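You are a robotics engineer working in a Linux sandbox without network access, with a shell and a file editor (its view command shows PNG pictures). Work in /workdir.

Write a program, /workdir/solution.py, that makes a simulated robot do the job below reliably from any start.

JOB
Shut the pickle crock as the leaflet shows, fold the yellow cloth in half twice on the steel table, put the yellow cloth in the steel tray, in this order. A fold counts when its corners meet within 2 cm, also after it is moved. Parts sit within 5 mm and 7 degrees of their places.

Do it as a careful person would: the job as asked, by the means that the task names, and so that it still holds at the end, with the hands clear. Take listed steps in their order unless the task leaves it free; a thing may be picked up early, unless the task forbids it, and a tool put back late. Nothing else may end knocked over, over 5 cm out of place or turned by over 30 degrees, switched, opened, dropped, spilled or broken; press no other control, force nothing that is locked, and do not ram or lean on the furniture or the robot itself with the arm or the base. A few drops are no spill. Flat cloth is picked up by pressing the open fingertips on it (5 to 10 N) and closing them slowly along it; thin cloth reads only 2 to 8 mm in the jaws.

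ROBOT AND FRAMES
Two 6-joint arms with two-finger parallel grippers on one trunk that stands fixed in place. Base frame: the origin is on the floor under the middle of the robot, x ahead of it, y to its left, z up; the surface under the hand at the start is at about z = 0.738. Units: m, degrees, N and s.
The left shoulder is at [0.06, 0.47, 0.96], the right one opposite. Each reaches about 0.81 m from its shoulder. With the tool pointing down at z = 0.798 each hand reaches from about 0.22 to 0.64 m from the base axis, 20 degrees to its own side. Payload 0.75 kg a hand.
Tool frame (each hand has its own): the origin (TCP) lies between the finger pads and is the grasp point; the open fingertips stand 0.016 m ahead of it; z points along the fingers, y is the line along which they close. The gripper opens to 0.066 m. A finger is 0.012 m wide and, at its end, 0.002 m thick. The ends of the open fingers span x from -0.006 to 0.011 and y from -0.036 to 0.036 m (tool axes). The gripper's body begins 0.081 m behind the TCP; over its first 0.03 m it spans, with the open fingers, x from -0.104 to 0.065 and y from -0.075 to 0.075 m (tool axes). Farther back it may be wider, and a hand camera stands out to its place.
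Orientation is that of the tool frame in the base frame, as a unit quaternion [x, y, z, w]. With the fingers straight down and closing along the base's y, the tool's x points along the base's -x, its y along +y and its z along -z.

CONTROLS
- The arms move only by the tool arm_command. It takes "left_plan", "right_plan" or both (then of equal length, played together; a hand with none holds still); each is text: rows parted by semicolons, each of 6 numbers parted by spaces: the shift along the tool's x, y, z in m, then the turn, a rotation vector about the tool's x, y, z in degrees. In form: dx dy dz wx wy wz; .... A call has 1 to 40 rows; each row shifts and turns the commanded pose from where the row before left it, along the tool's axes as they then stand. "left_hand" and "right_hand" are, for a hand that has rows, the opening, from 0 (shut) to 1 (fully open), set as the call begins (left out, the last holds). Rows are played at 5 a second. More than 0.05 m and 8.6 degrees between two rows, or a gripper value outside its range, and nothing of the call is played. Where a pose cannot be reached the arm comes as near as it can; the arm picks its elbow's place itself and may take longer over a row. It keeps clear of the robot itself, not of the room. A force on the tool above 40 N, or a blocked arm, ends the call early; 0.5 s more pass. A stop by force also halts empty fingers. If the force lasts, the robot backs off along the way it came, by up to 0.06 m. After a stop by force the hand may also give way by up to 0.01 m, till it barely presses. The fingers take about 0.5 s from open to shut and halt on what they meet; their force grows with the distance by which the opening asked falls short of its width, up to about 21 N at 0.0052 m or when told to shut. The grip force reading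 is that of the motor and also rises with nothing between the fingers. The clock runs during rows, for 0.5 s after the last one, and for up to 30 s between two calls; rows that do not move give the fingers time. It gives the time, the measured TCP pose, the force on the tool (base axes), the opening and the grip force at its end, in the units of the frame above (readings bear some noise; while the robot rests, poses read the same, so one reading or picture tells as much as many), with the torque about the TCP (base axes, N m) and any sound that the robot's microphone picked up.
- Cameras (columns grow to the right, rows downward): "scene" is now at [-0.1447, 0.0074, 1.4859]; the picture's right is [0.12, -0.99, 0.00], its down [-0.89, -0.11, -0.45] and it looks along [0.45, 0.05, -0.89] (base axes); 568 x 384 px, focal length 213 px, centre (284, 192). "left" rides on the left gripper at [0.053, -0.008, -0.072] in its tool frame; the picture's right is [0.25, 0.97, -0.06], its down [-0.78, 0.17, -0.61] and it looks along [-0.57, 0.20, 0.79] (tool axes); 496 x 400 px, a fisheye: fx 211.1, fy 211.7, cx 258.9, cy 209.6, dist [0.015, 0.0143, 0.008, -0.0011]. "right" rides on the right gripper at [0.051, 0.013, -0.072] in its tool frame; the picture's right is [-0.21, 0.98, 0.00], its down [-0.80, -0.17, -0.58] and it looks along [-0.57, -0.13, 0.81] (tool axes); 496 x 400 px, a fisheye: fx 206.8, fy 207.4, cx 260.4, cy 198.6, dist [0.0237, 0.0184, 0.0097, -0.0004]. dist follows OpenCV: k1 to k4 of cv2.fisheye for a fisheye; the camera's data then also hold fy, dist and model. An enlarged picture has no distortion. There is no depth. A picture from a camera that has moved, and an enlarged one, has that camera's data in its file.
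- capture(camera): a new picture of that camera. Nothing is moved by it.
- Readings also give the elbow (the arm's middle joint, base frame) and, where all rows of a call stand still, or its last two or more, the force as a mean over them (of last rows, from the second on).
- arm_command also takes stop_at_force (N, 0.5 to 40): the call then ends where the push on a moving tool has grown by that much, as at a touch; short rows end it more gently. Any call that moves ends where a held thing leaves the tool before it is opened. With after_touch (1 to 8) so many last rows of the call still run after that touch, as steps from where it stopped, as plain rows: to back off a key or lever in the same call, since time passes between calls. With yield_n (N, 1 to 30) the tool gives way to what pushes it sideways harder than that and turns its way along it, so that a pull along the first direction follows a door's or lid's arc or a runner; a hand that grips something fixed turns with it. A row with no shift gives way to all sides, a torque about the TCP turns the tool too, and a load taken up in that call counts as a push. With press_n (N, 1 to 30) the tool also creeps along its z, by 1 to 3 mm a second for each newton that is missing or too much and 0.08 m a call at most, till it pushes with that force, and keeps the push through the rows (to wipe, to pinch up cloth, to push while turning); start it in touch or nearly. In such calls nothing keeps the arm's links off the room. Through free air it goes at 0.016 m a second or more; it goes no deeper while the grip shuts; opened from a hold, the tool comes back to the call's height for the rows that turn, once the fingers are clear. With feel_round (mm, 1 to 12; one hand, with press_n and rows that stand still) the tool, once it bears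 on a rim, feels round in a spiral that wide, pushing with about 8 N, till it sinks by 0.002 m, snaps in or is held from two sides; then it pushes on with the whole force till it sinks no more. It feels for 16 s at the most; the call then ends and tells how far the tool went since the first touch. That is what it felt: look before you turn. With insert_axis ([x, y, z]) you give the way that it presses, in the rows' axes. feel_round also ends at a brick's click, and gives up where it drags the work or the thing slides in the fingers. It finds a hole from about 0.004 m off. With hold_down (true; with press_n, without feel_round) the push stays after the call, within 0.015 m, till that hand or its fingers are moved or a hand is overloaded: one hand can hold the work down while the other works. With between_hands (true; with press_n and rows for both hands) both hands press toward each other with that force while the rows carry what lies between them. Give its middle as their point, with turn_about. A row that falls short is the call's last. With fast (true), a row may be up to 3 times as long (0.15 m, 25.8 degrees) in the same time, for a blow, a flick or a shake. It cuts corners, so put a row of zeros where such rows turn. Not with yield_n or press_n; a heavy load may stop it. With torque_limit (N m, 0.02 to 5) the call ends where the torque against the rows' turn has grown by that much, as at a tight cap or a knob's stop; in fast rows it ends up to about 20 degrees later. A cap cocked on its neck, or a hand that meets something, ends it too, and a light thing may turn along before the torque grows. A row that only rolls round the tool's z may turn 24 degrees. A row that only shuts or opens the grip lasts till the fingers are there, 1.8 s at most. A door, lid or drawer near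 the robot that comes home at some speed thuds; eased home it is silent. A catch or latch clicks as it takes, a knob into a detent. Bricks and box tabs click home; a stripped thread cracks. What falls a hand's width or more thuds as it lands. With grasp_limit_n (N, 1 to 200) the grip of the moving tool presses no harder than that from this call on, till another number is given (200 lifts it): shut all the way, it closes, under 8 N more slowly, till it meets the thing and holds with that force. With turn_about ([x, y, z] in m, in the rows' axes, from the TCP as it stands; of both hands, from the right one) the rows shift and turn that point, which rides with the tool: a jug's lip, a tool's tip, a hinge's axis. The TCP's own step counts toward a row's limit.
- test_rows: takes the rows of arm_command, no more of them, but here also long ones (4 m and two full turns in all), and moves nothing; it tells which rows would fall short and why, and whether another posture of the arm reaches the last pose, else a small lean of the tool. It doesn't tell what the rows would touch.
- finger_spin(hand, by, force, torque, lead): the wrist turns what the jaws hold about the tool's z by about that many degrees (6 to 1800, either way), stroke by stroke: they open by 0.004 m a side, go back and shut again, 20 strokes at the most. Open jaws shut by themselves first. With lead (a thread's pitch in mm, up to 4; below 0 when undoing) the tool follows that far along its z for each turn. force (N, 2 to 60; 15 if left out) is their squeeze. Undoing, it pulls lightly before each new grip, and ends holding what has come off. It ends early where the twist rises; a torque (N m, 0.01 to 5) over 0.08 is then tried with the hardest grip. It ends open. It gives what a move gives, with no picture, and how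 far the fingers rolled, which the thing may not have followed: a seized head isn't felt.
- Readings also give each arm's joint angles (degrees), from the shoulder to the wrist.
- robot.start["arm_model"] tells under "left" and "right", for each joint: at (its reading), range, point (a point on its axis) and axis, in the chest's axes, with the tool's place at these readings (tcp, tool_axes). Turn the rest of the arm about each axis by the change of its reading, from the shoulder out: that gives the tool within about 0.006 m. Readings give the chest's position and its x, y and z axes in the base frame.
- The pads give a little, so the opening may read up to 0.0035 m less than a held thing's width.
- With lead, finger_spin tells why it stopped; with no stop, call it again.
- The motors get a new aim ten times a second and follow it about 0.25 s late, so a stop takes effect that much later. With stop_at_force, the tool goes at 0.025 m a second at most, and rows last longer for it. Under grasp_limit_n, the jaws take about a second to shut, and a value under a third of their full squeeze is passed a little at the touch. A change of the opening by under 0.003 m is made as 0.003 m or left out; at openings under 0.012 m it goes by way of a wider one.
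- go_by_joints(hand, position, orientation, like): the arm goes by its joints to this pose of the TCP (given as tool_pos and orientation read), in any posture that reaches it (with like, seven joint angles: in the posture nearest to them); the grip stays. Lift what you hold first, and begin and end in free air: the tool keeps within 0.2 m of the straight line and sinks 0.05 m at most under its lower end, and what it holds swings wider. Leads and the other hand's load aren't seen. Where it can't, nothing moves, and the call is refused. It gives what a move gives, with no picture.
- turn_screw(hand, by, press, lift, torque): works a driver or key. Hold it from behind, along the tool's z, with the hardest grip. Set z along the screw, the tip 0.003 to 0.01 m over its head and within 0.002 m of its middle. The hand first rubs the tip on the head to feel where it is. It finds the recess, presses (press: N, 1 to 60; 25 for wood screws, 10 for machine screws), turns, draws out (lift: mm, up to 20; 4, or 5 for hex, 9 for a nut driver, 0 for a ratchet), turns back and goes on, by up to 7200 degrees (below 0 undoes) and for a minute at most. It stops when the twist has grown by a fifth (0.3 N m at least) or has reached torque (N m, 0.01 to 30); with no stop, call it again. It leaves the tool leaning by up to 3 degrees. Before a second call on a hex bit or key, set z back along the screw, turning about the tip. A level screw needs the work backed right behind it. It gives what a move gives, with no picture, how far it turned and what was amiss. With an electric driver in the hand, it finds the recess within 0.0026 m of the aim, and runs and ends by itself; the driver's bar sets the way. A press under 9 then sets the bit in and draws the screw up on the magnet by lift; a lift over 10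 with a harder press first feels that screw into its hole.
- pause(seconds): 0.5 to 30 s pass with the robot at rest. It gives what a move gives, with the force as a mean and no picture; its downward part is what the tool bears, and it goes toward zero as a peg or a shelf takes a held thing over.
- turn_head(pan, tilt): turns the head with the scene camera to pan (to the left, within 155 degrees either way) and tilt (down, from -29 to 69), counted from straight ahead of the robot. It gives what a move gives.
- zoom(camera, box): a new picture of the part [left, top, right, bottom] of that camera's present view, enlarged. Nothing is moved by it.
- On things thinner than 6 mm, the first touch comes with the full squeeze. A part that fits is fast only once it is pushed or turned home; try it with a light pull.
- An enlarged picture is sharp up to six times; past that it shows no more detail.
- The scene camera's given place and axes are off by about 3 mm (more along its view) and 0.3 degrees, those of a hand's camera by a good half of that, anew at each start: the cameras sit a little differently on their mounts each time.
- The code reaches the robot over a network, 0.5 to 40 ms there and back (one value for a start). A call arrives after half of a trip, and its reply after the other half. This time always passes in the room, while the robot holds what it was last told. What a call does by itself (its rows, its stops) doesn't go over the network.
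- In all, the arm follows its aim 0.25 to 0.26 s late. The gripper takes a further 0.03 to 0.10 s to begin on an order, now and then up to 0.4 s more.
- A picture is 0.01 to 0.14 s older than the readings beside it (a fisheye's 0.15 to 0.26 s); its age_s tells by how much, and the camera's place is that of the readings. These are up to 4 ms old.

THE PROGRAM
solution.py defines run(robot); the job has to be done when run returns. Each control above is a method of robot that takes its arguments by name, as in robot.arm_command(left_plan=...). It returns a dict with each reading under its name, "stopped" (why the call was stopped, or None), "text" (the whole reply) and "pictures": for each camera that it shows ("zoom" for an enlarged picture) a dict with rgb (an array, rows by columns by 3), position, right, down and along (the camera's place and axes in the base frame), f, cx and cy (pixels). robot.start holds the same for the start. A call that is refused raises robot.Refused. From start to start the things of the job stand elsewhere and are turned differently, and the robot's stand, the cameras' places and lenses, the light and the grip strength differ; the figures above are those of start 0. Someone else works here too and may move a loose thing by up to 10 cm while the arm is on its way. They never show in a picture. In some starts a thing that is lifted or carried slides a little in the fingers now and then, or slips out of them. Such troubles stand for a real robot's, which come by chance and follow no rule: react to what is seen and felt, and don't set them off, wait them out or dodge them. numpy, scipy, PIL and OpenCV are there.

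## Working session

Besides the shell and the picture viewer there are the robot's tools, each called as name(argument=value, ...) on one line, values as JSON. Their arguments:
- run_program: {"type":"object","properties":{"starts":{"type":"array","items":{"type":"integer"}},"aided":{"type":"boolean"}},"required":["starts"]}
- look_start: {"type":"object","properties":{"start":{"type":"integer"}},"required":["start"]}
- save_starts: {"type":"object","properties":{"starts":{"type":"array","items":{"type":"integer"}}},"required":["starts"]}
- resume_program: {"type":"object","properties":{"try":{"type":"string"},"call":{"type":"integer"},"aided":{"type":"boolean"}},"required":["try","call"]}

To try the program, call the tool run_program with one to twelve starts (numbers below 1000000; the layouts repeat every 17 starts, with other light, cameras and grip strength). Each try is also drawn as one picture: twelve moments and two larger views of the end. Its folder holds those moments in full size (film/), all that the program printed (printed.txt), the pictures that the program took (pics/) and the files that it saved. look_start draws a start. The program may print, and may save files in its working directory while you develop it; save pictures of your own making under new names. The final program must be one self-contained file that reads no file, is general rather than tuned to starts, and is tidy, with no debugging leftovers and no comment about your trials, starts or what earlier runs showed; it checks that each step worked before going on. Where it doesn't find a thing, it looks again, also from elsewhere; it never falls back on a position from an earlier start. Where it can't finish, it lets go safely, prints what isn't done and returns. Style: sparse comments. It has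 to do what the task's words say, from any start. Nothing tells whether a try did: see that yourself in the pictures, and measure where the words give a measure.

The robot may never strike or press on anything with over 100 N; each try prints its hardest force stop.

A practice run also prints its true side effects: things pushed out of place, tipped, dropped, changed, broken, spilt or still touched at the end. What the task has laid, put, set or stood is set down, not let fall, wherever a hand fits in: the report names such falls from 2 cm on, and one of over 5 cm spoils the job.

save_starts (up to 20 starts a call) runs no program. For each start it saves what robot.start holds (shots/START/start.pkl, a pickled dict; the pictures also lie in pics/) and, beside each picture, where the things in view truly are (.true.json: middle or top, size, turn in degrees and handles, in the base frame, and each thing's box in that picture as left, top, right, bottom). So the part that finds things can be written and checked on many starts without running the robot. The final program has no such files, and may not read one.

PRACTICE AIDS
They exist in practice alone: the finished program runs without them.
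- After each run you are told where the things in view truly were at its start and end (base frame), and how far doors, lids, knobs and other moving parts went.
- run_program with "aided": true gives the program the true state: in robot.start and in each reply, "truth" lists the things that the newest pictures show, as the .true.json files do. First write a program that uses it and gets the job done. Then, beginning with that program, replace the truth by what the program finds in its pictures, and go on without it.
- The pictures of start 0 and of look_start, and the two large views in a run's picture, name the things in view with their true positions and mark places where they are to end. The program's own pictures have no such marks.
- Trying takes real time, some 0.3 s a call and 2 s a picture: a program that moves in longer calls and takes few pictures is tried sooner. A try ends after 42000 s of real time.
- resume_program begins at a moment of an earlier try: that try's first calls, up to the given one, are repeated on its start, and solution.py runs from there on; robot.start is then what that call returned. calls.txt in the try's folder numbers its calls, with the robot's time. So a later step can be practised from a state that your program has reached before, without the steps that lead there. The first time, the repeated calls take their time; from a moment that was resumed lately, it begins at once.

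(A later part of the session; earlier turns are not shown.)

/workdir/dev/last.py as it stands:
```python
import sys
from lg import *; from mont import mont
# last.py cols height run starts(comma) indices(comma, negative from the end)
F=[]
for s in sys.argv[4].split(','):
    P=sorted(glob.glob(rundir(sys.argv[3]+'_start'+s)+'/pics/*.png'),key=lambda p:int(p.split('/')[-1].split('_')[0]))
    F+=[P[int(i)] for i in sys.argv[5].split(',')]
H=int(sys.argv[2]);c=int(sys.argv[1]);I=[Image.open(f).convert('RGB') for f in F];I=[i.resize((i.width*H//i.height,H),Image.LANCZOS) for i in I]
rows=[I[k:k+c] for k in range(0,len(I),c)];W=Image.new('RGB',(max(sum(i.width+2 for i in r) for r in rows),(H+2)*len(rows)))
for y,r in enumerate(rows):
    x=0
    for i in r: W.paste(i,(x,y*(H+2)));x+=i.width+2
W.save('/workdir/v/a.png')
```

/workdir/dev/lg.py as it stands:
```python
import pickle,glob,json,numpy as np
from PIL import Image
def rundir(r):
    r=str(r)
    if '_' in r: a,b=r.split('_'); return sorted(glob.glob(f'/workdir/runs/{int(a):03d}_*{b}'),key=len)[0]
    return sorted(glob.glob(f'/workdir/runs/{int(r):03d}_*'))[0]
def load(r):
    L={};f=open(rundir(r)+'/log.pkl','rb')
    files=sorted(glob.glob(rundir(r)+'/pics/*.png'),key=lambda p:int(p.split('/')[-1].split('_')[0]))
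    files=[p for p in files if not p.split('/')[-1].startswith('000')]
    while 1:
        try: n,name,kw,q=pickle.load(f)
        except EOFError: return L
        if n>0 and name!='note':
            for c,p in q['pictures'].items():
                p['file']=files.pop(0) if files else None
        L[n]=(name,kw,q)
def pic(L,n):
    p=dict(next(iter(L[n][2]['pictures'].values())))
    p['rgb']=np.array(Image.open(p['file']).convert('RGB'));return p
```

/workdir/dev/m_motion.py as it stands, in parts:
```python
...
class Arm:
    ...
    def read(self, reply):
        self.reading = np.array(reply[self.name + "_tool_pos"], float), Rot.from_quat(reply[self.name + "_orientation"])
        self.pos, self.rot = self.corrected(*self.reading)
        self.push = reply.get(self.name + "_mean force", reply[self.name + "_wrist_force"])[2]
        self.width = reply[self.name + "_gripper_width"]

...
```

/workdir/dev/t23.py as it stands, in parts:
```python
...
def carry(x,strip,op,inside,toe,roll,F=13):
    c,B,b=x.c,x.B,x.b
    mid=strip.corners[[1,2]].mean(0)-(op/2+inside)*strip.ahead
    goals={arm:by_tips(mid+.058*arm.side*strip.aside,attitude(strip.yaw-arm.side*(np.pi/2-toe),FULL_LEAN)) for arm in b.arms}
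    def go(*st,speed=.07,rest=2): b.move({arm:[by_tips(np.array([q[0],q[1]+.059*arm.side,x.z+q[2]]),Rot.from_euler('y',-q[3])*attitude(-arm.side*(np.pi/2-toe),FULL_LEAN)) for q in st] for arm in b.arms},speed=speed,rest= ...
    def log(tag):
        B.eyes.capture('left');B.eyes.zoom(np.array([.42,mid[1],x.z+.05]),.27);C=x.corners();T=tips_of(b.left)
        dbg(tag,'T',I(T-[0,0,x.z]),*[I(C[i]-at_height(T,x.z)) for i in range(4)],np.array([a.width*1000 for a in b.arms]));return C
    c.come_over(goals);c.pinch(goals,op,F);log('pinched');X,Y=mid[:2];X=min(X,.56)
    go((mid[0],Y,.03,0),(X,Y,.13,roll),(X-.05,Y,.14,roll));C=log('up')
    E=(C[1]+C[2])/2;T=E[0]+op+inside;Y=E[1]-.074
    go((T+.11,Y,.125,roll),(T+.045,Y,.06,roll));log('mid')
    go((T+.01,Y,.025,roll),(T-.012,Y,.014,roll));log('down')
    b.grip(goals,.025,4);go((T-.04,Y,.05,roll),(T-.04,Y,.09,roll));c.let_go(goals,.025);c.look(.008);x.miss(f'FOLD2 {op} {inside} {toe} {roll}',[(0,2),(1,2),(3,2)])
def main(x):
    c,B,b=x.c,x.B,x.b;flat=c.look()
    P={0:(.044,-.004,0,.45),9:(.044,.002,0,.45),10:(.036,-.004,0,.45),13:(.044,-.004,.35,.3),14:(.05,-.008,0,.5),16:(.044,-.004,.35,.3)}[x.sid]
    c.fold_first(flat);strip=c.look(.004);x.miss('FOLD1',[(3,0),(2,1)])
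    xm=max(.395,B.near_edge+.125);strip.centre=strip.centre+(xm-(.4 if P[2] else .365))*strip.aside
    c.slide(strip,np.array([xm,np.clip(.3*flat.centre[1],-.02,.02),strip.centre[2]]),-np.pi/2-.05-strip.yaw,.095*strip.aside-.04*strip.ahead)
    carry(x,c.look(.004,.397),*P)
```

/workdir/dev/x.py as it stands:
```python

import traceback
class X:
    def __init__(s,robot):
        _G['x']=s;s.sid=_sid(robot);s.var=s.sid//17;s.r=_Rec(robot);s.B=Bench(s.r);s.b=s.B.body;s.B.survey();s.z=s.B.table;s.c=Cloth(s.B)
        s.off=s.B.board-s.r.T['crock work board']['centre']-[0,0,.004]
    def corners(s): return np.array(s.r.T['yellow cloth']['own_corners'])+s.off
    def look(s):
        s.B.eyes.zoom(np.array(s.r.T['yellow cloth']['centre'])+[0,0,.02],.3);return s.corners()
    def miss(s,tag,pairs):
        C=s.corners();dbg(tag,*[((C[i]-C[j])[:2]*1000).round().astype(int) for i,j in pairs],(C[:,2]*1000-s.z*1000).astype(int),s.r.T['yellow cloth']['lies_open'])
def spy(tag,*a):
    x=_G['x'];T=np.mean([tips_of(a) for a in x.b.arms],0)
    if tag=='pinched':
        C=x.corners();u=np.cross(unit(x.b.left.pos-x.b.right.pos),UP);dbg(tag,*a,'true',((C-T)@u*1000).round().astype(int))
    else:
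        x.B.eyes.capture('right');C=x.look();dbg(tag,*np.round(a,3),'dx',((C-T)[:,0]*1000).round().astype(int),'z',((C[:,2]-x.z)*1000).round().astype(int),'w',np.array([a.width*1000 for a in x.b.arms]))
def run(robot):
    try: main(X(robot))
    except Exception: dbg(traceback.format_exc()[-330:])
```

run_program(starts=[0,9,10,13,14,16], aided=true)

```text
start 0: the program ran to its end; ended at 144 s after 91 calls; force stops 0; side effects: drying cloth is still touched; picture: runs/030_start0/film.png
truly, at the start (base frame, m): wooden disc middle [0.398, 0.345, 0.767], turned -89.0 degrees; stone ring middle [0.528, 0.217, 0.755], turned -78.0 degrees; stone ring middle [0.599, 0.233, 0.752], turned -84.0 degrees; crock lid middle [0.32, 0.242, 0.767], turned -89.0 degrees; yellow cloth middle [0.428, -0.04, 0.739], its own corners [[0.29, 0.163, 0.739], [0.27, -0.233, 0.743], [0.568, -0.244, 0.739], [0.584, 0.153, 0.739]], 100% lying open; steel table top [0.585, -0.041, 0.738], turned -89.0 degrees; cloth tray top [0.464, -0.397, 0.742], turned -103.0 degrees; crock work board middle [0.423, 0.291, 0.742], turned -89.0 degrees; pickle crock middle [0.525, 0.335, 0.796], turned -89.0 degrees
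truly, at the end (base frame, m): wooden disc middle [0.398, 0.345, 0.767], turned -89.0 degrees; stone ring middle [0.528, 0.217, 0.755], turned -78.0 degrees; stone ring middle [0.599, 0.233, 0.752], turned -84.0 degrees; crock lid middle [0.32, 0.242, 0.767], turned -89.0 degrees; yellow cloth middle [0.325, -0.001, 0.751], its own corners [[0.288, 0.058, 0.786], [0.22, 0.07, 0.746], [0.218, 0.068, 0.739], [0.287, 0.054, 0.785]], 27% lying open; steel table top [0.585, -0.041, 0.738], turned -89.0 degrees; cloth tray top [0.464, -0.397, 0.742], turned -103.0 degrees; crock work board middle [0.423, 0.291, 0.742], turned -89.0 degrees; pickle crock middle [0.525, 0.335, 0.796], turned -89.0 degrees; steel tray middle [0.464, -0.397, 0.749], turned -103.0 degrees

start 9: the program ran to its end; ended at 140 s after 89 calls; force stops 0; side effects: drying cloth is still touched; picture: runs/030_start9/film.png
truly, at the start (base frame, m): wooden disc middle [0.426, 0.297, 0.767], turned -110.0 degrees; stone ring middle [0.441, 0.129, 0.755], turned -9.0 degrees; stone ring middle [0.627, 0.124, 0.751], turned 57.0 degrees; crock lid middle [0.338, 0.17, 0.767], turned -95.0 degrees; yellow cloth middle [0.425, -0.126, 0.739], its own corners [[0.296, 0.083, 0.739], [0.258, -0.312, 0.743], [0.555, -0.337, 0.739], [0.59, 0.059, 0.74]], 100% lying open; steel table top [0.569, -0.141, 0.738], turned -95.0 degrees; cloth tray top [0.423, -0.456, 0.742], turned -94.0 degrees; crock work board middle [0.446, 0.207, 0.742], turned -95.0 degrees; pickle crock middle [0.552, 0.239, 0.796], turned -95.0 degrees; steel tray middle [0.423, -0.456, 0.749], turned -94.0 degrees; pickle crock leaflet middle [0.761, -0.095, 0.871], turned -95.0 degrees
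truly, at the end (base frame, m): wooden disc middle [0.426, 0.297, 0.767], turned -110.0 degrees; stone ring middle [0.441, 0.129, 0.755], turned -9.0 degrees; stone ring middle [0.627, 0.124, 0.751], turned 57.0 degrees; crock lid middle [0.338, 0.17, 0.767], turned -95.0 degrees; yellow cloth middle [0.333, -0.011, 0.748], its own corners [[0.297, 0.053, 0.789], [0.221, 0.056, 0.745], [0.221, 0.054, 0.739], [0.301, 0.05, 0.784]], 27% lying open; steel table top [0.569, -0.141, 0.738], turned -95.0 degrees; crock work board middle [0.446, 0.207, 0.742], turned -95.0 degrees; pickle crock middle [0.552, 0.239, 0.796], turned -95.0 degrees; steel tray middle [0.423, -0.456, 0.749], turned -94.0 degrees

start 10: the program ran to its end; ended at 111 s after 69 calls; force stops 0; side effects: none; picture: runs/030_start10/film.png
truly, at the start (base frame, m): wooden disc middle [0.352, 0.491, 0.768], turned -148.0 degrees; stone ring middle [0.457, 0.341, 0.756], turned -83.0 degrees; stone ring middle [0.591, 0.335, 0.755], turned -127.0 degrees; crock lid middle [0.313, 0.35, 0.768], turned -83.0 degrees; yellow cloth middle [0.447, 0.067, 0.74], its own corners [[0.281, 0.248, 0.74], [0.319, -0.146, 0.744], [0.615, -0.114, 0.74], [0.574, 0.281, 0.741]], 100% lying open; steel table top [0.603, 0.094, 0.74], turned -83.0 degrees; cloth tray top [0.457, -0.294, 0.743], turned -89.0 degrees; pickle crock middle [0.508, 0.462, 0.797], turned -83.0 degrees; crock work board middle [0.411, 0.408, 0.743], turned -83.0 degrees; steel tray middle [0.457, -0.294, 0.75], turned -89.0 degrees
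truly, at the end (base frame, m): wooden disc middle [0.352, 0.491, 0.768], turned -148.0 degrees; stone ring middle [0.457, 0.341, 0.756], turned -83.0 degrees; stone ring middle [0.591, 0.335, 0.755], turned -127.0 degrees; crock lid middle [0.313, 0.35, 0.768], turned -83.0 degrees; yellow cloth middle [0.363, 0.029, 0.731], its own corners [[0.547, 0.106, 0.741], [0.222, 0.102, 0.658], [0.228, 0.097, 0.656], [0.549, 0.102, 0.74]], 42% lying open; steel table top [0.603, 0.094, 0.74], turned -83.0 degrees; cloth tray top [0.457, -0.294, 0.743], turned -89.0 degrees; pickle crock leaflet middle [0.798, 0.184, 0.872], turned -85.0 degrees; steel tray middle [0.457, -0.294, 0.75], turned -89.0 degrees; crock work board middle [0.411, 0.408, 0.743], turned -83.0 degrees; pickle crock middle [0.508, 0.462, 0.797], turned -83.0 degrees

start 13: the program ran to its end; ended at 147 s after 92 calls; force stops 0; side effects: drying cloth is still touched; picture: runs/030_start13/film.png
truly, at the start (base frame, m): wooden disc middle [0.327, 0.364, 0.776], turned 174.0 degrees; stone ring middle [0.47, 0.175, 0.764], turned 171.0 degrees; stone ring middle [0.6, 0.15, 0.756], turned -88.0 degrees; crock lid middle [0.292, 0.224, 0.776], turned -88.0 degrees; yellow cloth middle [0.404, -0.069, 0.748], its own corners [[0.25, 0.122, 0.748], [0.263, -0.275, 0.752], [0.561, -0.261, 0.748], [0.544, 0.136, 0.748]], 100% lying open; steel table top [0.562, -0.053, 0.747], turned -88.0 degrees; cloth tray top [0.453, -0.405, 0.751], turned -96.0 degrees; crock work board middle [0.394, 0.275, 0.751], turned -88.0 degrees; pickle crock middle [0.495, 0.321, 0.805], turned -88.0 degrees
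truly, at the end (base frame, m): wooden disc middle [0.327, 0.364, 0.776], turned 174.0 degrees; stone ring middle [0.47, 0.175, 0.764], turned 171.0 degrees; stone ring middle [0.6, 0.15, 0.756], turned -88.0 degrees; crock lid middle [0.292, 0.224, 0.776], turned -88.0 degrees; yellow cloth middle [0.333, -0.025, 0.755], its own corners [[0.273, 0.041, 0.796], [0.239, 0.05, 0.753], [0.24, 0.047, 0.748], [0.286, 0.036, 0.773]], 25% lying open; steel table top [0.562, -0.053, 0.747], turned -88.0 degrees; cloth tray top [0.453, -0.405, 0.751], turned -96.0 degrees; crock work board middle [0.394, 0.275, 0.751], turned -88.0 degrees; steel tray middle [0.453, -0.405, 0.758], turned -96.0 degrees; pickle crock middle [0.495, 0.321, 0.805], turned -88.0 degrees

start 14: the program ran to its end; ended at 101 s after 66 calls; force stops 0; side effects: none; picture: runs/030_start14/film.png
truly, at the start (base frame, m): wooden disc middle [0.376, 0.424, 0.762], turned -57.0 degrees; stone ring middle [0.636, 0.227, 0.742], turned 176.0 degrees; stone ring middle [0.467, 0.24, 0.75], turned 176.0 degrees; crock lid middle [0.315, 0.282, 0.762], turned -93.0 degrees; yellow cloth middle [0.383, -0.01, 0.734], its own corners [[0.251, 0.197, 0.734], [0.22, -0.198, 0.738], [0.517, -0.218, 0.734], [0.545, 0.178, 0.735]], 100% lying open; steel table top [0.558, -0.02, 0.734], turned -93.0 degrees; cloth tray top [0.372, -0.345, 0.737], turned -84.0 degrees; pickle crock middle [0.527, 0.359, 0.791], turned -93.0 degrees; crock work board middle [0.422, 0.323, 0.737], turned -93.0 degrees; steel tray middle [0.372, -0.345, 0.744], turned -84.0 degrees; pickle crock leaflet middle [0.743, -0.065, 0.866], turned -84.0 degrees
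truly, at the end (base frame, m): wooden disc middle [0.376, 0.424, 0.762], turned -57.0 degrees; stone ring middle [0.636, 0.227, 0.742], turned 176.0 degrees; stone ring middle [0.467, 0.24, 0.75], turned 176.0 degrees; crock lid middle [0.315, 0.282, 0.762], turned -93.0 degrees; yellow cloth middle [0.375, -0.009, 0.735], its own corners [[0.559, 0.081, 0.735], [0.172, 0.035, 0.724], [0.174, 0.032, 0.72], [0.561, 0.079, 0.734]], 50% lying open; steel table top [0.558, -0.02, 0.734], turned -93.0 degrees; cloth tray top [0.372, -0.345, 0.737], turned -84.0 degrees; pickle crock leaflet middle [0.743, -0.065, 0.866], turned -84.0 degrees; crock work board middle [0.422, 0.323, 0.737], turned -93.0 degrees; pickle crock middle [0.527, 0.359, 0.791], turned -93.0 degrees; steel tray middle [0.372, -0.345, 0.744], turned -84.0 degrees

start 16: the program ran to its end; ended at 156 s after 101 calls; force stops 0; side effects: none; picture: runs/030_start16/film.png
truly, at the start (base frame, m): wooden disc middle [0.464, 0.429, 0.771], turned -78.0 degrees; stone ring middle [0.56, 0.26, 0.759], turned -91.0 degrees; stone ring middle [0.733, 0.344, 0.751], turned -164.0 degrees; crock lid middle [0.418, 0.288, 0.771], turned -91.0 degrees; yellow cloth middle [0.513, -0.01, 0.743], its own corners [[0.376, 0.194, 0.743], [0.355, -0.202, 0.747], [0.653, -0.215, 0.743], [0.67, 0.183, 0.744]], 100% lying open; steel table top [0.671, -0.006, 0.743], turned -91.0 degrees; cloth tray top [0.503, -0.324, 0.747], turned -89.0 degrees; crock work board middle [0.523, 0.333, 0.747], turned -91.0 degrees; pickle crock middle [0.627, 0.373, 0.8], turned -91.0 degrees; steel tray middle [0.503, -0.324, 0.754], turned -89.0 degrees
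truly, at the end (base frame, m): wooden disc middle [0.464, 0.429, 0.771], turned -78.0 degrees; stone ring middle [0.56, 0.26, 0.759], turned -91.0 degrees; stone ring middle [0.733, 0.344, 0.751], turned -164.0 degrees; crock lid middle [0.418, 0.288, 0.771], turned -91.0 degrees; yellow cloth middle [0.351, 0.006, 0.733], its own corners [[0.297, 0.073, 0.751], [0.297, 0.082, 0.646], [0.303, 0.079, 0.644], [0.318, 0.062, 0.763]], 20% lying open; steel table top [0.671, -0.006, 0.743], turned -91.0 degrees; cloth tray top [0.503, -0.324, 0.747], turned -89.0 degrees; steel tray middle [0.503, -0.324, 0.754], turned -89.0 degrees; crock work board middle [0.523, 0.333, 0.747], turned -91.0 degrees; pickle crock middle [0.627, 0.373, 0.8], turned -91.0 degrees
```

```bash
cd /workdir/dev; EX='calib\|look\|slid\|true\|hang' ./dd 30 0 9 10 13 14 16; python last.py 5 240 30 0,9,10,13,14,16 -8,-6,-5,-4,-1
```

```text
== 0
39 pinch left 2.4 right 2.4
50 FOLD1 [8 4] [3 2] [2 8 1 1] 0.51
82 pinch left 7.3 right 11.9
84 pinched T [537  49   0] [ 0 11  6] [-349   10  -35] [-345    8  -38] [-2  5  1] [ 7.3 11.9]
87 up T [494  51 128] [ -3   9 130] [-276   18    8] [-278   16    1] [ -4   5 128] [ 2.7 11.9]
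90 mid T [306  48  63] [-2 10 67] [-87  21   8] [-89  19   1] [-2  6 66] [ 2.4 11.9]
91 STOP ["left hand out of reach, approached as far as the arm can: row 3 (row 3: the arm would meet the robot's body; short by 0.011 m and 0.0 degrees)", "right hand out of reach, approached as far as the arm can: row 3 (row 3: the arm would meet the robot's body; short by 0.006 m and 0.0 degrees)"]
91 n move
    self.send({arm: poses[first:first + 40] for arm, poses in rows.items()}, **options)
    ~~~~~~~~~^^^^^^^^^^^^^^^^^^^^^^^^^^^^^^^^^^^^^^^^^^^^^^^^^^^^^^^^^^^^^^^^^^^^^^^^^^
  File "solution.py", line 170, in send
    raise Setback(reply["stopped"] or "a pose is out of reach")
<run_path>.Setback: a pose is out of reach

== 9
38 pinch left 6.3 right 2.1
49 FOLD1 [9 3] [3 1] [2 7 1 1] 0.51
80 pinch left 4.6 right 6.3
82 pinched T [534  40   4] [ 1 16  7] [-333   -8  -43] [-328  -12  -46] [ 0 13  1] [4.6 6.3]
85 up T [492  41 130] [ -1  16 133] [-271    9    7] [-271    7    1] [  2  13 128] [4.2 4.2]
88 mid T [319  31  66] [-1 18 70] [-98  19   7] [-98  17   1] [ 3 15 65] [3.8 4.2]
89 STOP ["left hand out of reach, approached as far as the arm can: row 3 (row 3: the arm would meet the robot's body; short by 0.009 m and 0.0 degrees)", "right hand out of reach, approached as far as the arm can: row 3 (row 3: the arm would meet the robot's body; short by 0.003 m and 0.0 degrees)"]
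89 n move
    self.send({arm: poses[first:first + 40] for arm, poses in rows.items()}, **options)
    ~~~~~~~~~^^^^^^^^^^^^^^^^^^^^^^^^^^^^^^^^^^^^^^^^^^^^^^^^^^^^^^^^^^^^^^^^^^^^^^^^^^
  File "solution.py", line 170, in send
    raise Setback(reply["stopped"] or "a pose is out of reach")
<run_path>.Setback: a pose is out of reach

== 10
39 pinch left 2.1 right 4.7
50 FOLD1 [5 2] [7 0] [2 8 1 1] 0.51
69 STOP ['right hand out of reach, approached as far as the arm can: row 2 (row 2: joint 2 at its end (1 is at the shoulder); short by 0.01 m and 0.0 degrees)']
69 e 629, in pinch
    self.press(goals, opening, force)
    ~~~~~~~~~~^^^^^^^^^^^^^^^^^^^^^^^
  File "solution.py", line 626, in press
    self.body.send(rows)
    ~~~~~~~~~~~~~~^^^^^^
  File "solution.py", line 170, in send
    raise Setback(reply["stopped"] or "a pose is out of reach")
<run_path>.Setback: a pose is out of reach

== 13
39 pinch left 2.3 right 4.3
50 FOLD1 [2 2] [3 0] [2 7 1 1] 0.52
83 pinch left 4.0 right 13.0
85 pinched T [568  39   0] [-6 17 21] [-359    1    7] [-359   -2    1] [-4 10  1] [ 4. 13.]
88 up T [508  45 128] [-16  14 151] [-269   -1    7] [-268   -4    1] [ -4  10 128] [ 3.4 12.6]
91 mid T [330  26  66] [-16  15  87] [-91  18   7] [-90  14   1] [-4 10 65] [ 3.4 12.6]
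92 STOP ["left hand out of reach, approached as far as the arm can: row 5 (row 5: the arm would meet the robot's body; short by 0.004 m and 0.0 degrees)", "right hand out of reach, approached as far as the arm can: row 5 (row 5: the arm would meet the robot's body; short by 0.006 m and 0.0 degrees)"]
92 n move
    self.send({arm: poses[first:first + 40] for arm, poses in rows.items()}, **options)
    ~~~~~~~~~^^^^^^^^^^^^^^^^^^^^^^^^^^^^^^^^^^^^^^^^^^^^^^^^^^^^^^^^^^^^^^^^^^^^^^^^^^
  File "solution.py", line 170, in send
    raise Setback(reply["stopped"] or "a pose is out of reach")
<run_path>.Setback: a pose is out of reach

== 14
37 pinch left 2.0 right 2.2
48 FOLD1 [3 1] [ 4 -1] [2 5 1 1] 0.51
66 STOP ['right hand out of reach, approached as far as the arm can: row 1 (row 1: joint 2 at its end (1 is at the shoulder); short by 0.011 m and 0.0 degrees)']
66 n move
    self.send({arm: poses[first:first + 40] for arm, poses in rows.items()}, **options)
    ~~~~~~~~~^^^^^^^^^^^^^^^^^^^^^^^^^^^^^^^^^^^^^^^^^^^^^^^^^^^^^^^^^^^^^^^^^^^^^^^^^^
  File "solution.py", line 170, in send
    raise Setback(reply["stopped"] or "a pose is out of reach")
<run_path>.Setback: a pose is out of reach

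== 16
40 pinch left 8.8 right 7.4
51 FOLD1 [6 3] [6 0] [1 7 0 0] 0.51
83 pinch left 4.1 right 2.7
85 pinched T [565  63   0] [-1 10 12] [-273    8 -100] [-265    5 -102] [ 7 -6  0] [4.1 2.7]
88 up T [506  61 129] [ -6   5 141] [-208   16  -79] [-202   13  -82] [  4  -9 127] [2.7 2.6]
91 mid T [386  58  65] [-5  6 76] [-88  19 -80] [-82  17 -82] [ 4 -8 62] [2.7 2.6]
94 down T [333  59  17] [-5  6 29] [-39  23 -96] [-32  20 -98] [ 5 -8 15] [2.7 2.6]
101 FOLD2 0.044 -0.004 0.35 0.3 [-6 -6] [-6  3] [ 15 -17] [  8 -97 -99  20] 0.2
```

View /workdir/v/a.png

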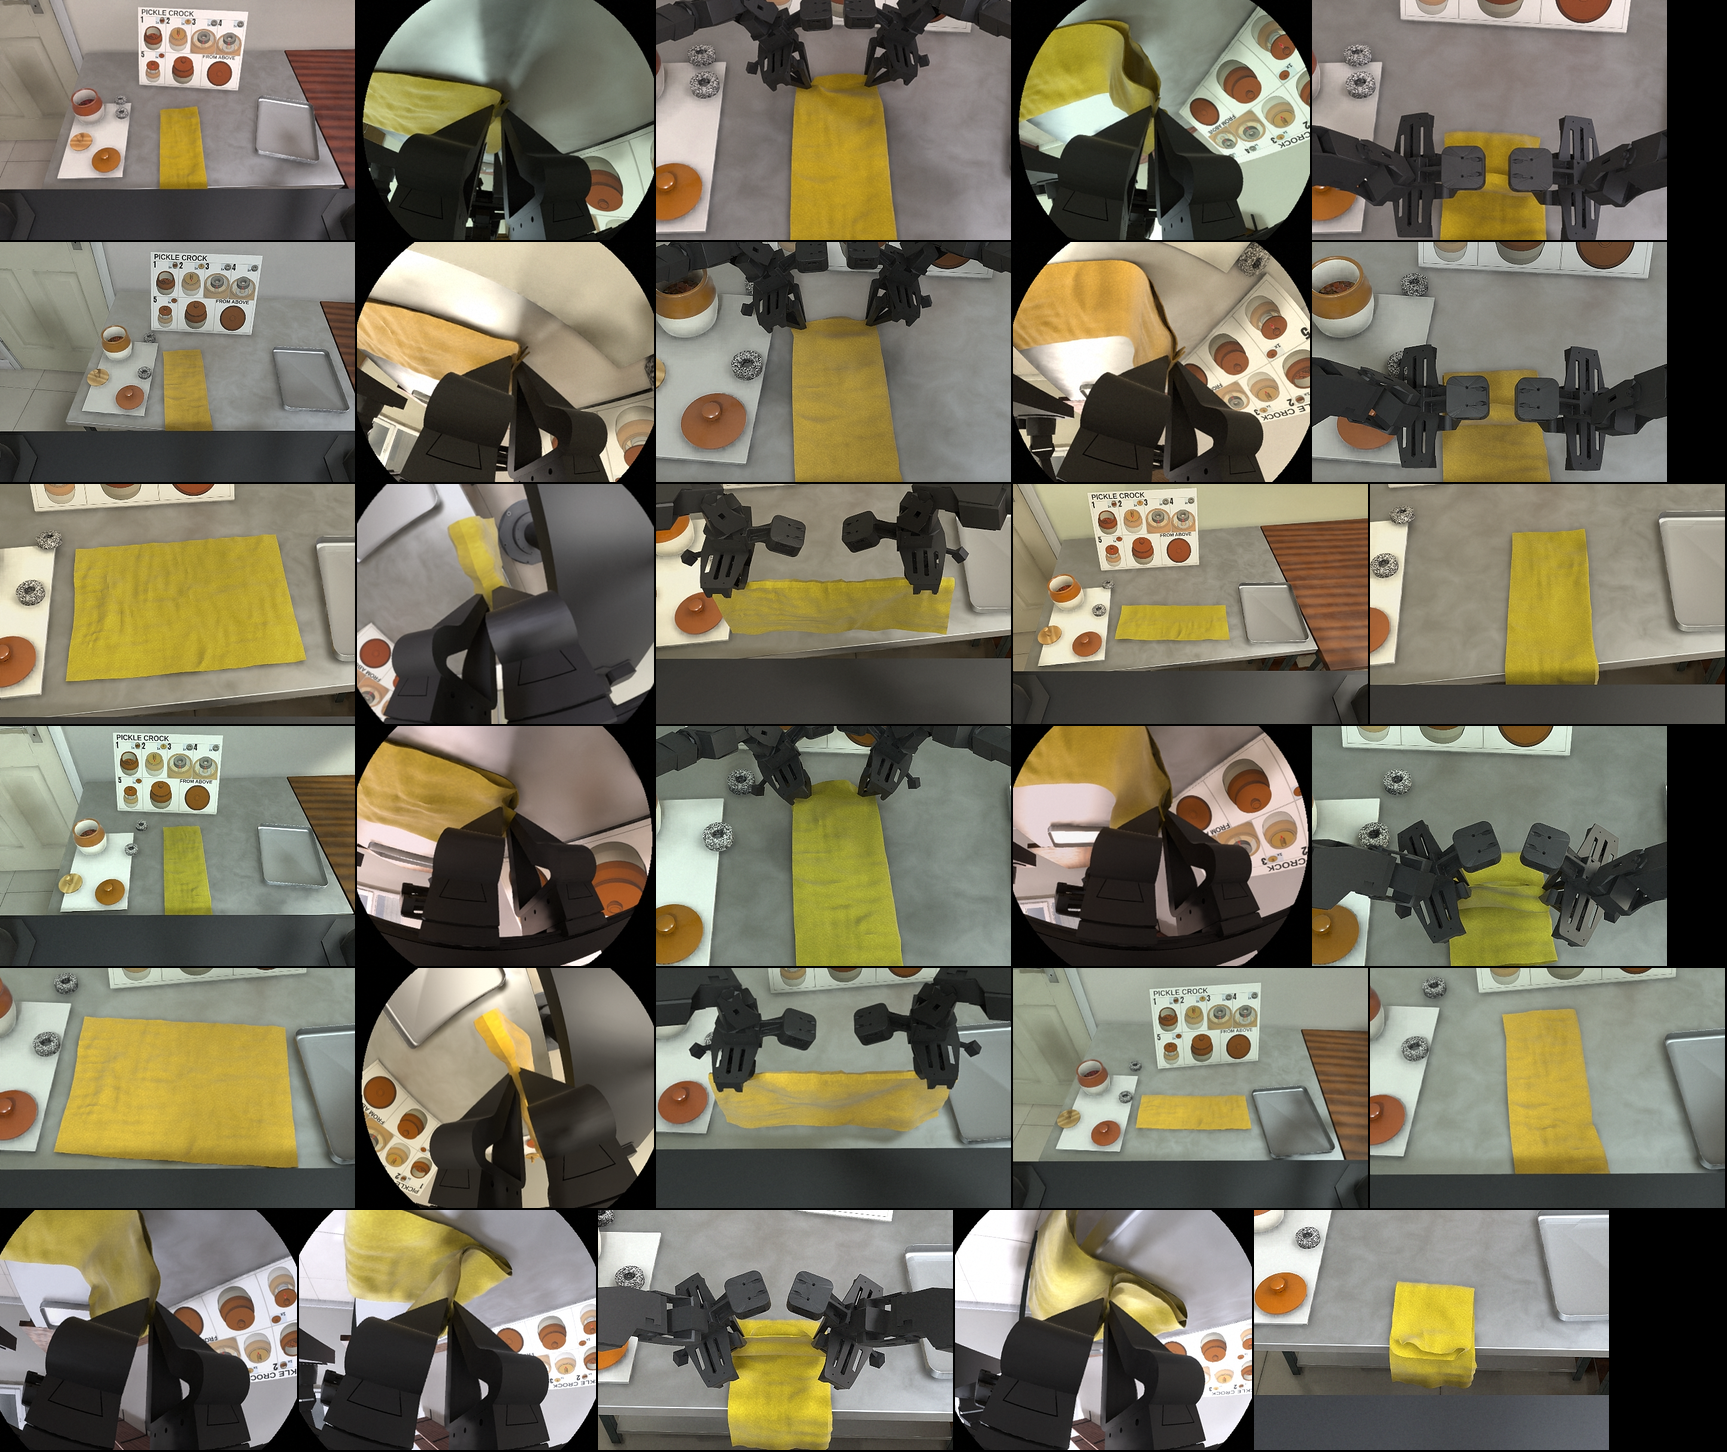

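```bash
cd /workdir/dev; python - <<'E'
s=open('t23.py').read()
s=s.replace("X=min(X,.56)","X=max(B.near_edge+.025,.31)+.315")
s=s.replace("go((mid[0],Y,.03,0),(X,Y,.13,roll),(X-.05,Y,.14,roll))","go((mid[0],Y,.03,.1),(X,0,.12,.6),(X-.08,0,.14,roll))")
s=s.replace("P={0:(.044,-.004,0,.45),9:(.044,.002,0,.45),10:(.036,-.004,0,.45),13:(.044,-.004,.35,.3),14:(.05,-.008,0,.5),16:(.044,-.004,.35,.3)}[x.sid]","P={0:(.044,.002,.15,.45),9:(.044,.002,.15,.3),10:(.036,.002,.15,.45),13:(.04,0,.15,.45),14:(.044,.006,.15,.5),16:(.044,.002,.15,.45)}[x.sid]")
s=s.replace("(.4 if P[2] else .365)",".365").replace("np.clip(.3*flat.centre[1],-.02,.02)","0")
open('t23.py','w').write(s)
E
./mk t23.py
```

```text
(no output)
```

run_program(starts=[0,9,10,13,14,16], aided=true)

```text
start 0: the program ran to its end; ended at 141 s after 87 calls; force stops 0; side effects: drying cloth is still touched; picture: runs/031_start0/film.png
truly, at the start (base frame, m): wooden disc middle [0.398, 0.345, 0.767], turned -89.0 degrees; stone ring middle [0.528, 0.217, 0.755], turned -78.0 degrees; stone ring middle [0.599, 0.233, 0.752], turned -84.0 degrees; crock lid middle [0.32, 0.242, 0.767], turned -89.0 degrees; yellow cloth middle [0.428, -0.04, 0.739], its own corners [[0.29, 0.163, 0.739], [0.27, -0.233, 0.743], [0.568, -0.244, 0.739], [0.584, 0.153, 0.739]], 100% lying open; steel table top [0.585, -0.041, 0.738], turned -89.0 degrees; cloth tray top [0.464, -0.397, 0.742], turned -103.0 degrees; crock work board middle [0.423, 0.291, 0.742], turned -89.0 degrees; pickle crock middle [0.525, 0.335, 0.796], turned -89.0 degrees
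truly, at the end (base frame, m): wooden disc middle [0.398, 0.345, 0.767], turned -89.0 degrees; stone ring middle [0.528, 0.217, 0.755], turned -78.0 degrees; stone ring middle [0.599, 0.233, 0.752], turned -84.0 degrees; crock lid middle [0.32, 0.242, 0.767], turned -89.0 degrees; yellow cloth middle [0.413, -0.024, 0.761], its own corners [[0.4, 0.051, 0.812], [0.305, 0.06, 0.746], [0.305, 0.058, 0.739], [0.413, 0.032, 0.809]], 27% lying open; steel table top [0.585, -0.041, 0.738], turned -89.0 degrees; cloth tray top [0.464, -0.397, 0.742], turned -103.0 degrees; crock work board middle [0.423, 0.291, 0.742], turned -89.0 degrees; pickle crock middle [0.525, 0.335, 0.796], turned -89.0 degrees; steel tray middle [0.464, -0.397, 0.749], turned -103.0 degrees; pickle crock leaflet middle [0.78, -0.05, 0.871], turned -95.0 degrees

start 9: the program ran to its end; ended at 136 s after 86 calls; force stops 0; side effects: drying cloth is still touched; picture: runs/031_start9/film.png
truly, at the start (base frame, m): wooden disc middle [0.426, 0.297, 0.767], turned -110.0 degrees; stone ring middle [0.441, 0.129, 0.755], turned -9.0 degrees; stone ring middle [0.627, 0.124, 0.751], turned 57.0 degrees; crock lid middle [0.338, 0.17, 0.767], turned -95.0 degrees; yellow cloth middle [0.425, -0.126, 0.739], its own corners [[0.296, 0.083, 0.739], [0.258, -0.312, 0.743], [0.555, -0.337, 0.739], [0.59, 0.059, 0.74]], 100% lying open; steel table top [0.569, -0.141, 0.738], turned -95.0 degrees; cloth tray top [0.423, -0.456, 0.742], turned -94.0 degrees; crock work board middle [0.446, 0.207, 0.742], turned -95.0 degrees; pickle crock middle [0.552, 0.239, 0.796], turned -95.0 degrees; steel tray middle [0.423, -0.456, 0.749], turned -94.0 degrees; pickle crock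 leaflet middle [0.761, -0.095, 0.871], turned -95.0 degrees
truly, at the end (base frame, m): wooden disc middle [0.426, 0.297, 0.767], turned -110.0 degrees; stone ring middle [0.441, 0.129, 0.755], turned -9.0 degrees; stone ring middle [0.627, 0.124, 0.751], turned 57.0 degrees; crock lid middle [0.338, 0.17, 0.767], turned -95.0 degrees; yellow cloth middle [0.398, 0.015, 0.746], its own corners [[0.348, 0.081, 0.771], [0.291, 0.082, 0.745], [0.291, 0.081, 0.739], [0.351, 0.079, 0.765]], 26% lying open; steel table top [0.569, -0.141, 0.738], turned -95.0 degrees; cloth tray top [0.423, -0.456, 0.742], turned -94.0 degrees; crock work board middle [0.446, 0.207, 0.742], turned -95.0 degrees; pickle crock middle [0.552, 0.239, 0.796], turned -95.0 degrees; pickle crock leaflet middle [0.761, -0.095, 0.871], turned -95.0 degrees; steel tray middle [0.423, -0.456, 0.749], turned -94.0 degrees

start 10: the program ran to its end; ended at 143 s after 89 calls; force stops 0; side effects: drying cloth is still touched; picture: runs/031_start10/film.png
truly, at the start (base frame, m): wooden disc middle [0.352, 0.491, 0.768], turned -148.0 degrees; stone ring middle [0.457, 0.341, 0.756], turned -83.0 degrees; stone ring middle [0.591, 0.335, 0.755], turned -127.0 degrees; crock lid middle [0.313, 0.35, 0.768], turned -83.0 degrees; yellow cloth middle [0.447, 0.067, 0.74], its own corners [[0.281, 0.248, 0.74], [0.319, -0.146, 0.744], [0.615, -0.114, 0.74], [0.574, 0.281, 0.741]], 100% lying open; steel table top [0.603, 0.094, 0.74], turned -83.0 degrees; cloth tray top [0.457, -0.294, 0.743], turned -89.0 degrees; pickle crock middle [0.508, 0.462, 0.797], turned -83.0 degrees; crock work board middle [0.411, 0.408, 0.743], turned -83.0 degrees; steel tray middle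 [0.457, -0.294, 0.75], turned -89.0 degrees
truly, at the end (base frame, m): wooden disc middle [0.352, 0.491, 0.768], turned -148.0 degrees; stone ring middle [0.457, 0.341, 0.756], turned -83.0 degrees; stone ring middle [0.591, 0.335, 0.755], turned -127.0 degrees; crock lid middle [0.313, 0.35, 0.768], turned -83.0 degrees; yellow cloth middle [0.372, 0.012, 0.747], its own corners [[0.311, 0.085, 0.759], [0.259, 0.083, 0.747], [0.258, 0.077, 0.74], [0.451, -0.046, 0.763]], 27% lying open; steel table top [0.603, 0.094, 0.74], turned -83.0 degrees; cloth tray top [0.457, -0.294, 0.743], turned -89.0 degrees; steel tray middle [0.457, -0.294, 0.75], turned -89.0 degrees; crock work board middle [0.411, 0.408, 0.743], turned -83.0 degrees; pickle crock middle [0.508, 0.462, 0.797], turned -83.0 degrees

start 13: the program ran to its end; ended at 152 s after 98 calls; force stops 0; side effects: none; picture: runs/031_start13/film.png
truly, at the start (base frame, m): wooden disc middle [0.327, 0.364, 0.776], turned 174.0 degrees; stone ring middle [0.47, 0.175, 0.764], turned 171.0 degrees; stone ring middle [0.6, 0.15, 0.756], turned -88.0 degrees; crock lid middle [0.292, 0.224, 0.776], turned -88.0 degrees; yellow cloth middle [0.404, -0.069, 0.748], its own corners [[0.25, 0.122, 0.748], [0.263, -0.275, 0.752], [0.561, -0.261, 0.748], [0.544, 0.136, 0.748]], 100% lying open; steel table top [0.562, -0.053, 0.747], turned -88.0 degrees; cloth tray top [0.453, -0.405, 0.751], turned -96.0 degrees; crock work board middle [0.394, 0.275, 0.751], turned -88.0 degrees; pickle crock middle [0.495, 0.321, 0.805], turned -88.0 degrees
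truly, at the end (base frame, m): wooden disc middle [0.327, 0.364, 0.776], turned 174.0 degrees; stone ring middle [0.47, 0.175, 0.764], turned 171.0 degrees; stone ring middle [0.6, 0.15, 0.756], turned -88.0 degrees; crock lid middle [0.292, 0.224, 0.776], turned -88.0 degrees; yellow cloth middle [0.381, -0.004, 0.751], its own corners [[0.296, 0.071, 0.766], [0.285, 0.078, 0.752], [0.286, 0.074, 0.748], [0.406, -0.069, 0.754]], 26% lying open; steel table top [0.562, -0.053, 0.747], turned -88.0 degrees; cloth tray top [0.453, -0.405, 0.751], turned -96.0 degrees; steel tray middle [0.453, -0.405, 0.758], turned -96.0 degrees; pickle crock middle [0.495, 0.321, 0.805], turned -88.0 degrees; crock work board middle [0.394, 0.275, 0.751], turned -88.0 degrees

start 14: the program ran to its end; ended at 157 s after 101 calls; force stops 0; side effects: none; picture: runs/031_start14/film.png
truly, at the start (base frame, m): wooden disc middle [0.376, 0.424, 0.762], turned -57.0 degrees; stone ring middle [0.636, 0.227, 0.742], turned 176.0 degrees; stone ring middle [0.467, 0.24, 0.75], turned 176.0 degrees; crock lid middle [0.315, 0.282, 0.762], turned -93.0 degrees; yellow cloth middle [0.383, -0.01, 0.734], its own corners [[0.251, 0.197, 0.734], [0.22, -0.198, 0.738], [0.517, -0.218, 0.734], [0.545, 0.178, 0.735]], 100% lying open; steel table top [0.558, -0.02, 0.734], turned -93.0 degrees; cloth tray top [0.372, -0.345, 0.737], turned -84.0 degrees; pickle crock middle [0.527, 0.359, 0.791], turned -93.0 degrees; crock work board middle [0.422, 0.323, 0.737], turned -93.0 degrees; steel tray middle [0.372, -0.345, 0.744], turned -84.0 degrees; pickle crock leaflet middle [0.743, -0.065, 0.866], turned -84.0 degrees
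truly, at the end (base frame, m): wooden disc middle [0.376, 0.424, 0.762], turned -57.0 degrees; stone ring middle [0.636, 0.227, 0.742], turned 176.0 degrees; stone ring middle [0.467, 0.24, 0.75], turned 176.0 degrees; crock lid middle [0.315, 0.282, 0.762], turned -93.0 degrees; yellow cloth middle [0.407, 0.018, 0.737], its own corners [[0.374, 0.082, 0.747], [0.306, 0.078, 0.738], [0.306, 0.075, 0.734], [0.375, 0.08, 0.741]], 25% lying open; steel table top [0.558, -0.02, 0.734], turned -93.0 degrees; cloth tray top [0.372, -0.345, 0.737], turned -84.0 degrees; steel tray middle [0.372, -0.345, 0.744], turned -84.0 degrees; pickle crock middle [0.527, 0.359, 0.791], turned -93.0 degrees; crock work board middle [0.422, 0.323, 0.737], turned -93.0 degrees

start 16: the program ran to its end; ended at 184 s after 113 calls; force stops 0; side effects: drying cloth is still touched; picture: runs/031_start16/film.png
truly, at the start (base frame, m): wooden disc middle [0.464, 0.429, 0.771], turned -78.0 degrees; stone ring middle [0.56, 0.26, 0.759], turned -91.0 degrees; stone ring middle [0.733, 0.344, 0.751], turned -164.0 degrees; crock lid middle [0.418, 0.288, 0.771], turned -91.0 degrees; yellow cloth middle [0.513, -0.01, 0.743], its own corners [[0.376, 0.194, 0.743], [0.355, -0.202, 0.747], [0.653, -0.215, 0.743], [0.67, 0.183, 0.744]], 100% lying open; steel table top [0.671, -0.006, 0.743], turned -91.0 degrees; cloth tray top [0.503, -0.324, 0.747], turned -89.0 degrees; crock work board middle [0.523, 0.333, 0.747], turned -91.0 degrees; pickle crock middle [0.627, 0.373, 0.8], turned -91.0 degrees; steel tray middle [0.503, -0.324, 0.754], turned -89.0 degrees
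truly, at the end (base frame, m): wooden disc middle [0.464, 0.429, 0.771], turned -78.0 degrees; stone ring middle [0.733, 0.344, 0.751], turned -164.0 degrees; crock lid middle [0.418, 0.288, 0.771], turned -91.0 degrees; yellow cloth middle [0.44, 0.001, 0.759], its own corners [[0.431, 0.084, 0.797], [0.343, 0.081, 0.75], [0.343, 0.078, 0.743], [0.443, 0.065, 0.79]], 25% lying open; steel table top [0.671, -0.006, 0.743], turned -91.0 degrees; crock work board middle [0.523, 0.333, 0.747], turned -91.0 degrees; steel tray middle [0.503, -0.324, 0.754], turned -89.0 degrees; pickle crock middle [0.627, 0.373, 0.8], turned -91.0 degrees; pickle crock leaflet middle [0.85, -0.017, 0.875], turned -100.0 degrees
```

```bash
cd /workdir/dev; sed -i 's/dbg(traceback.format_exc()\[-330:\])/dbg(" < ".join(f"{f.name}:{f.lineno}" for f in traceback.extract_tb(e.__traceback__)[::-1]),repr(e)[:150])/; s/except Exception:/except Exception as e:/' x.py; EX='calib\|look\|slid\|true\|hang\|pinch l' ./dd 31 0 9 10 13 14 16 | cut -c1-170; python last.py 6 230 31 0,9,10,13,14,16 -6,-4,-1
```

```text
== 0
== 9
== 10
== 13
== 14
== 16grep: l: No such file or directory
grep: l: No such file or directory
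grep: l: No such file or directory
grep: l: No such file or directory
grep: l: No such file or directory
grep: l: No such file or directory
```

View /workdir/v/a.png

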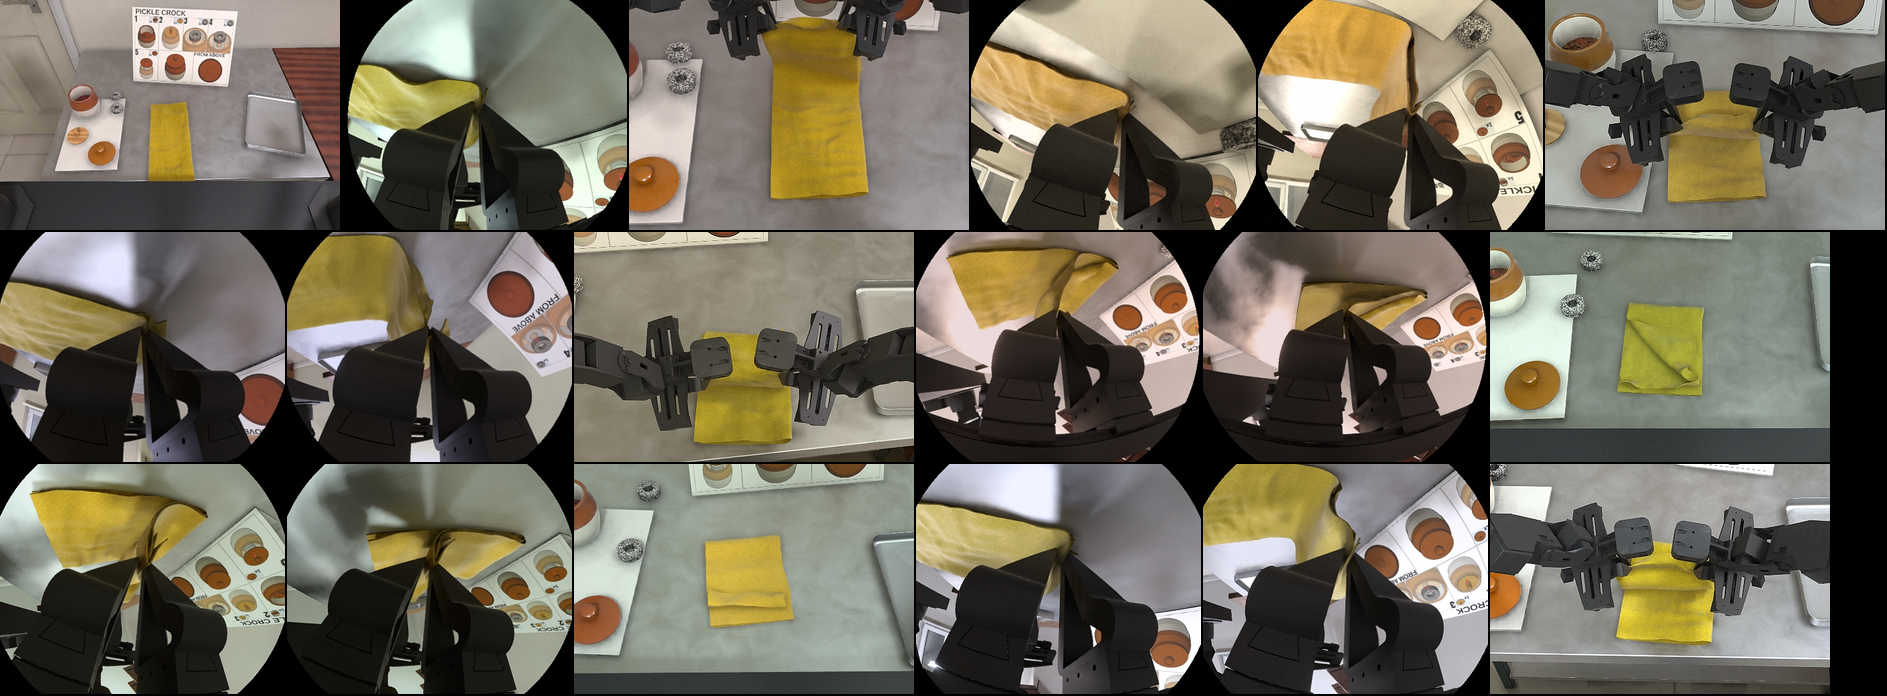

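```bash
cd /workdir/dev; sed -i 's/grep -v ${EX:-calib}/grep -v "${EX:-calib}"/' dd; EX='calib\|look\|slid\|true\|hang\|pinch l\|^ \|^$\|run_path\|n move' ./dd 31 0 9 10 13 14 16 | cut -c1-190
```

```text
== 0
49 FOLD1 [10  6] [5 2] [2 8 1 1] 0.51
83 pinched T [538  62   0] [-4 14  1] [-351   -6  -18] [-348   -8  -22] [-3  7  1] [4.6 3. ]
86 up T [544  56 127] [ -4  14 128] [-244   -3    8] [-243   -4    1] [  9  -4 124] [4.1 2.7]
87 STOP ["right hand out of reach, approached as far as the arm can: row 13 (row 13: the arm can't take that pose from this posture; short by 0.009 m and 0.0 degrees)"]
== 9
48 FOLD1 [6 4] [2 1] [2 7 1 1] 0.52
79 pinched T [533  56   4] [ 0 14  6] [-337  -12  -37] [-331  -14  -40] [-3 13  1] [6.6 2.8]
82 up T [546  62 125] [ -1  15 127] [-254   15    7] [-254   14    1] [  3  12 122] [5.9 2.1]
85 mid T [388  61  65] [-2 15 68] [-97  15   7] [-97  14   1] [ 2 13 62] [5.9 2.1]
86 STOP ["right hand out of reach, approached as far as the arm can: row 4 (row 4: the arm can't take that pose from this posture; short by 0.011 m and 0.0 degrees)"]
== 10
48 FOLD1 [6 2] [8 0] [2 8 1 1] 0.51
82 pinched T [538  62  -1] [-8 14  2] [-310   21  -67] [-299   16  -70] [ 5 13  1] [1.8 7.5]
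85 up T [545  60 122] [ -9  14 121] [-267   28    8] [-268   21    1] [ 72 -95   3] [1.8 2. ]
88 mid T [363  68  59] [-7 16 58] [-85  20   8] [-86  13   1] [ 117 -121   22] [1.8 2. ]
89 STOP ["left hand out of reach, approached as far as the arm can: row 5 (row 5: the arm would meet the robot's body; short by 0.004 m and 0.0 degrees)"]
== 13
49 FOLD1 [3 4] [1 1] [2 7 1 1] 0.52
82 pinched T [533  64  -2] [-1  6 13] [-361    0   -7] [-359   -3  -11] [20 12  2] [3.  8.9]
85 up T [544  62 124] [ -7   6 137] [-254   11    7] [-254    8    1] [   7 -116   33] [2.4 4.1]
88 mid T [379  56  64] [-9  7 74] [-88  16   7] [-88  13   1] [  58 -120    6] [2.4 4.1]
91 down T [323  56  16] [-10  10  26] [-40  21   7] [-39  18   1] [  80 -125    7] [2.4 4.2]
98 FOLD2 0.04 0 0.15 0.45 [10 -3] [-1  4] [ 120 -143] [19  5  1  7] 0.26
== 14
51 FOLD1 [2 1] [ 3 -1] [2 5 1 1] 0.5
85 pinched T [531  61  -1] [ 9 16  3] [-356   -9    5] [-357  -12    1] [ 9 16  1] [5.7 2. ]
88 up T [546  62 127] [  8  16 127] [-239   25    5] [-239   22    1] [  5  12 116] [5.5 1.8]
91 mid T [408  68  65] [ 3 20 60] [-102   19    5] [-102   16    1] [-1 15 51] [5.5 1.8]
94 down T [353  68  18] [ 4 21 14] [-60  15   5] [-60  12   1] [ 4 17 10] [5.5 1.8]
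101 FOLD2 0.044 0.006 0.15 0.5 [68  7] [0 3] [69  5] [14  5  1  8] 0.25
== 16
67 FOLD1 [10  6] [5 3] [2 7 0 0] 0.5
106 pinched T [529  61   0] [ 1 18  4] [-232   -9 -135] [-219  -11 -135] [14  1  0] [5.4 4.7]
109 up T [573  56 124] [ -2  17 126] [-230   23    7] [-229   21    0] [ 11  -2 118] [3.7 1.9]
112 mid T [436  60  58] [ 3 23 60] [-91  21   7] [-91  18   0] [16  4 52] [3.7 1.9]
113 STOP ["left hand out of reach, approached as far as the arm can: row 2 (row 2: the arm can't take that pose from this posture; short by 0.01 m and 0.0 degrees)", "right hand out of reach
```

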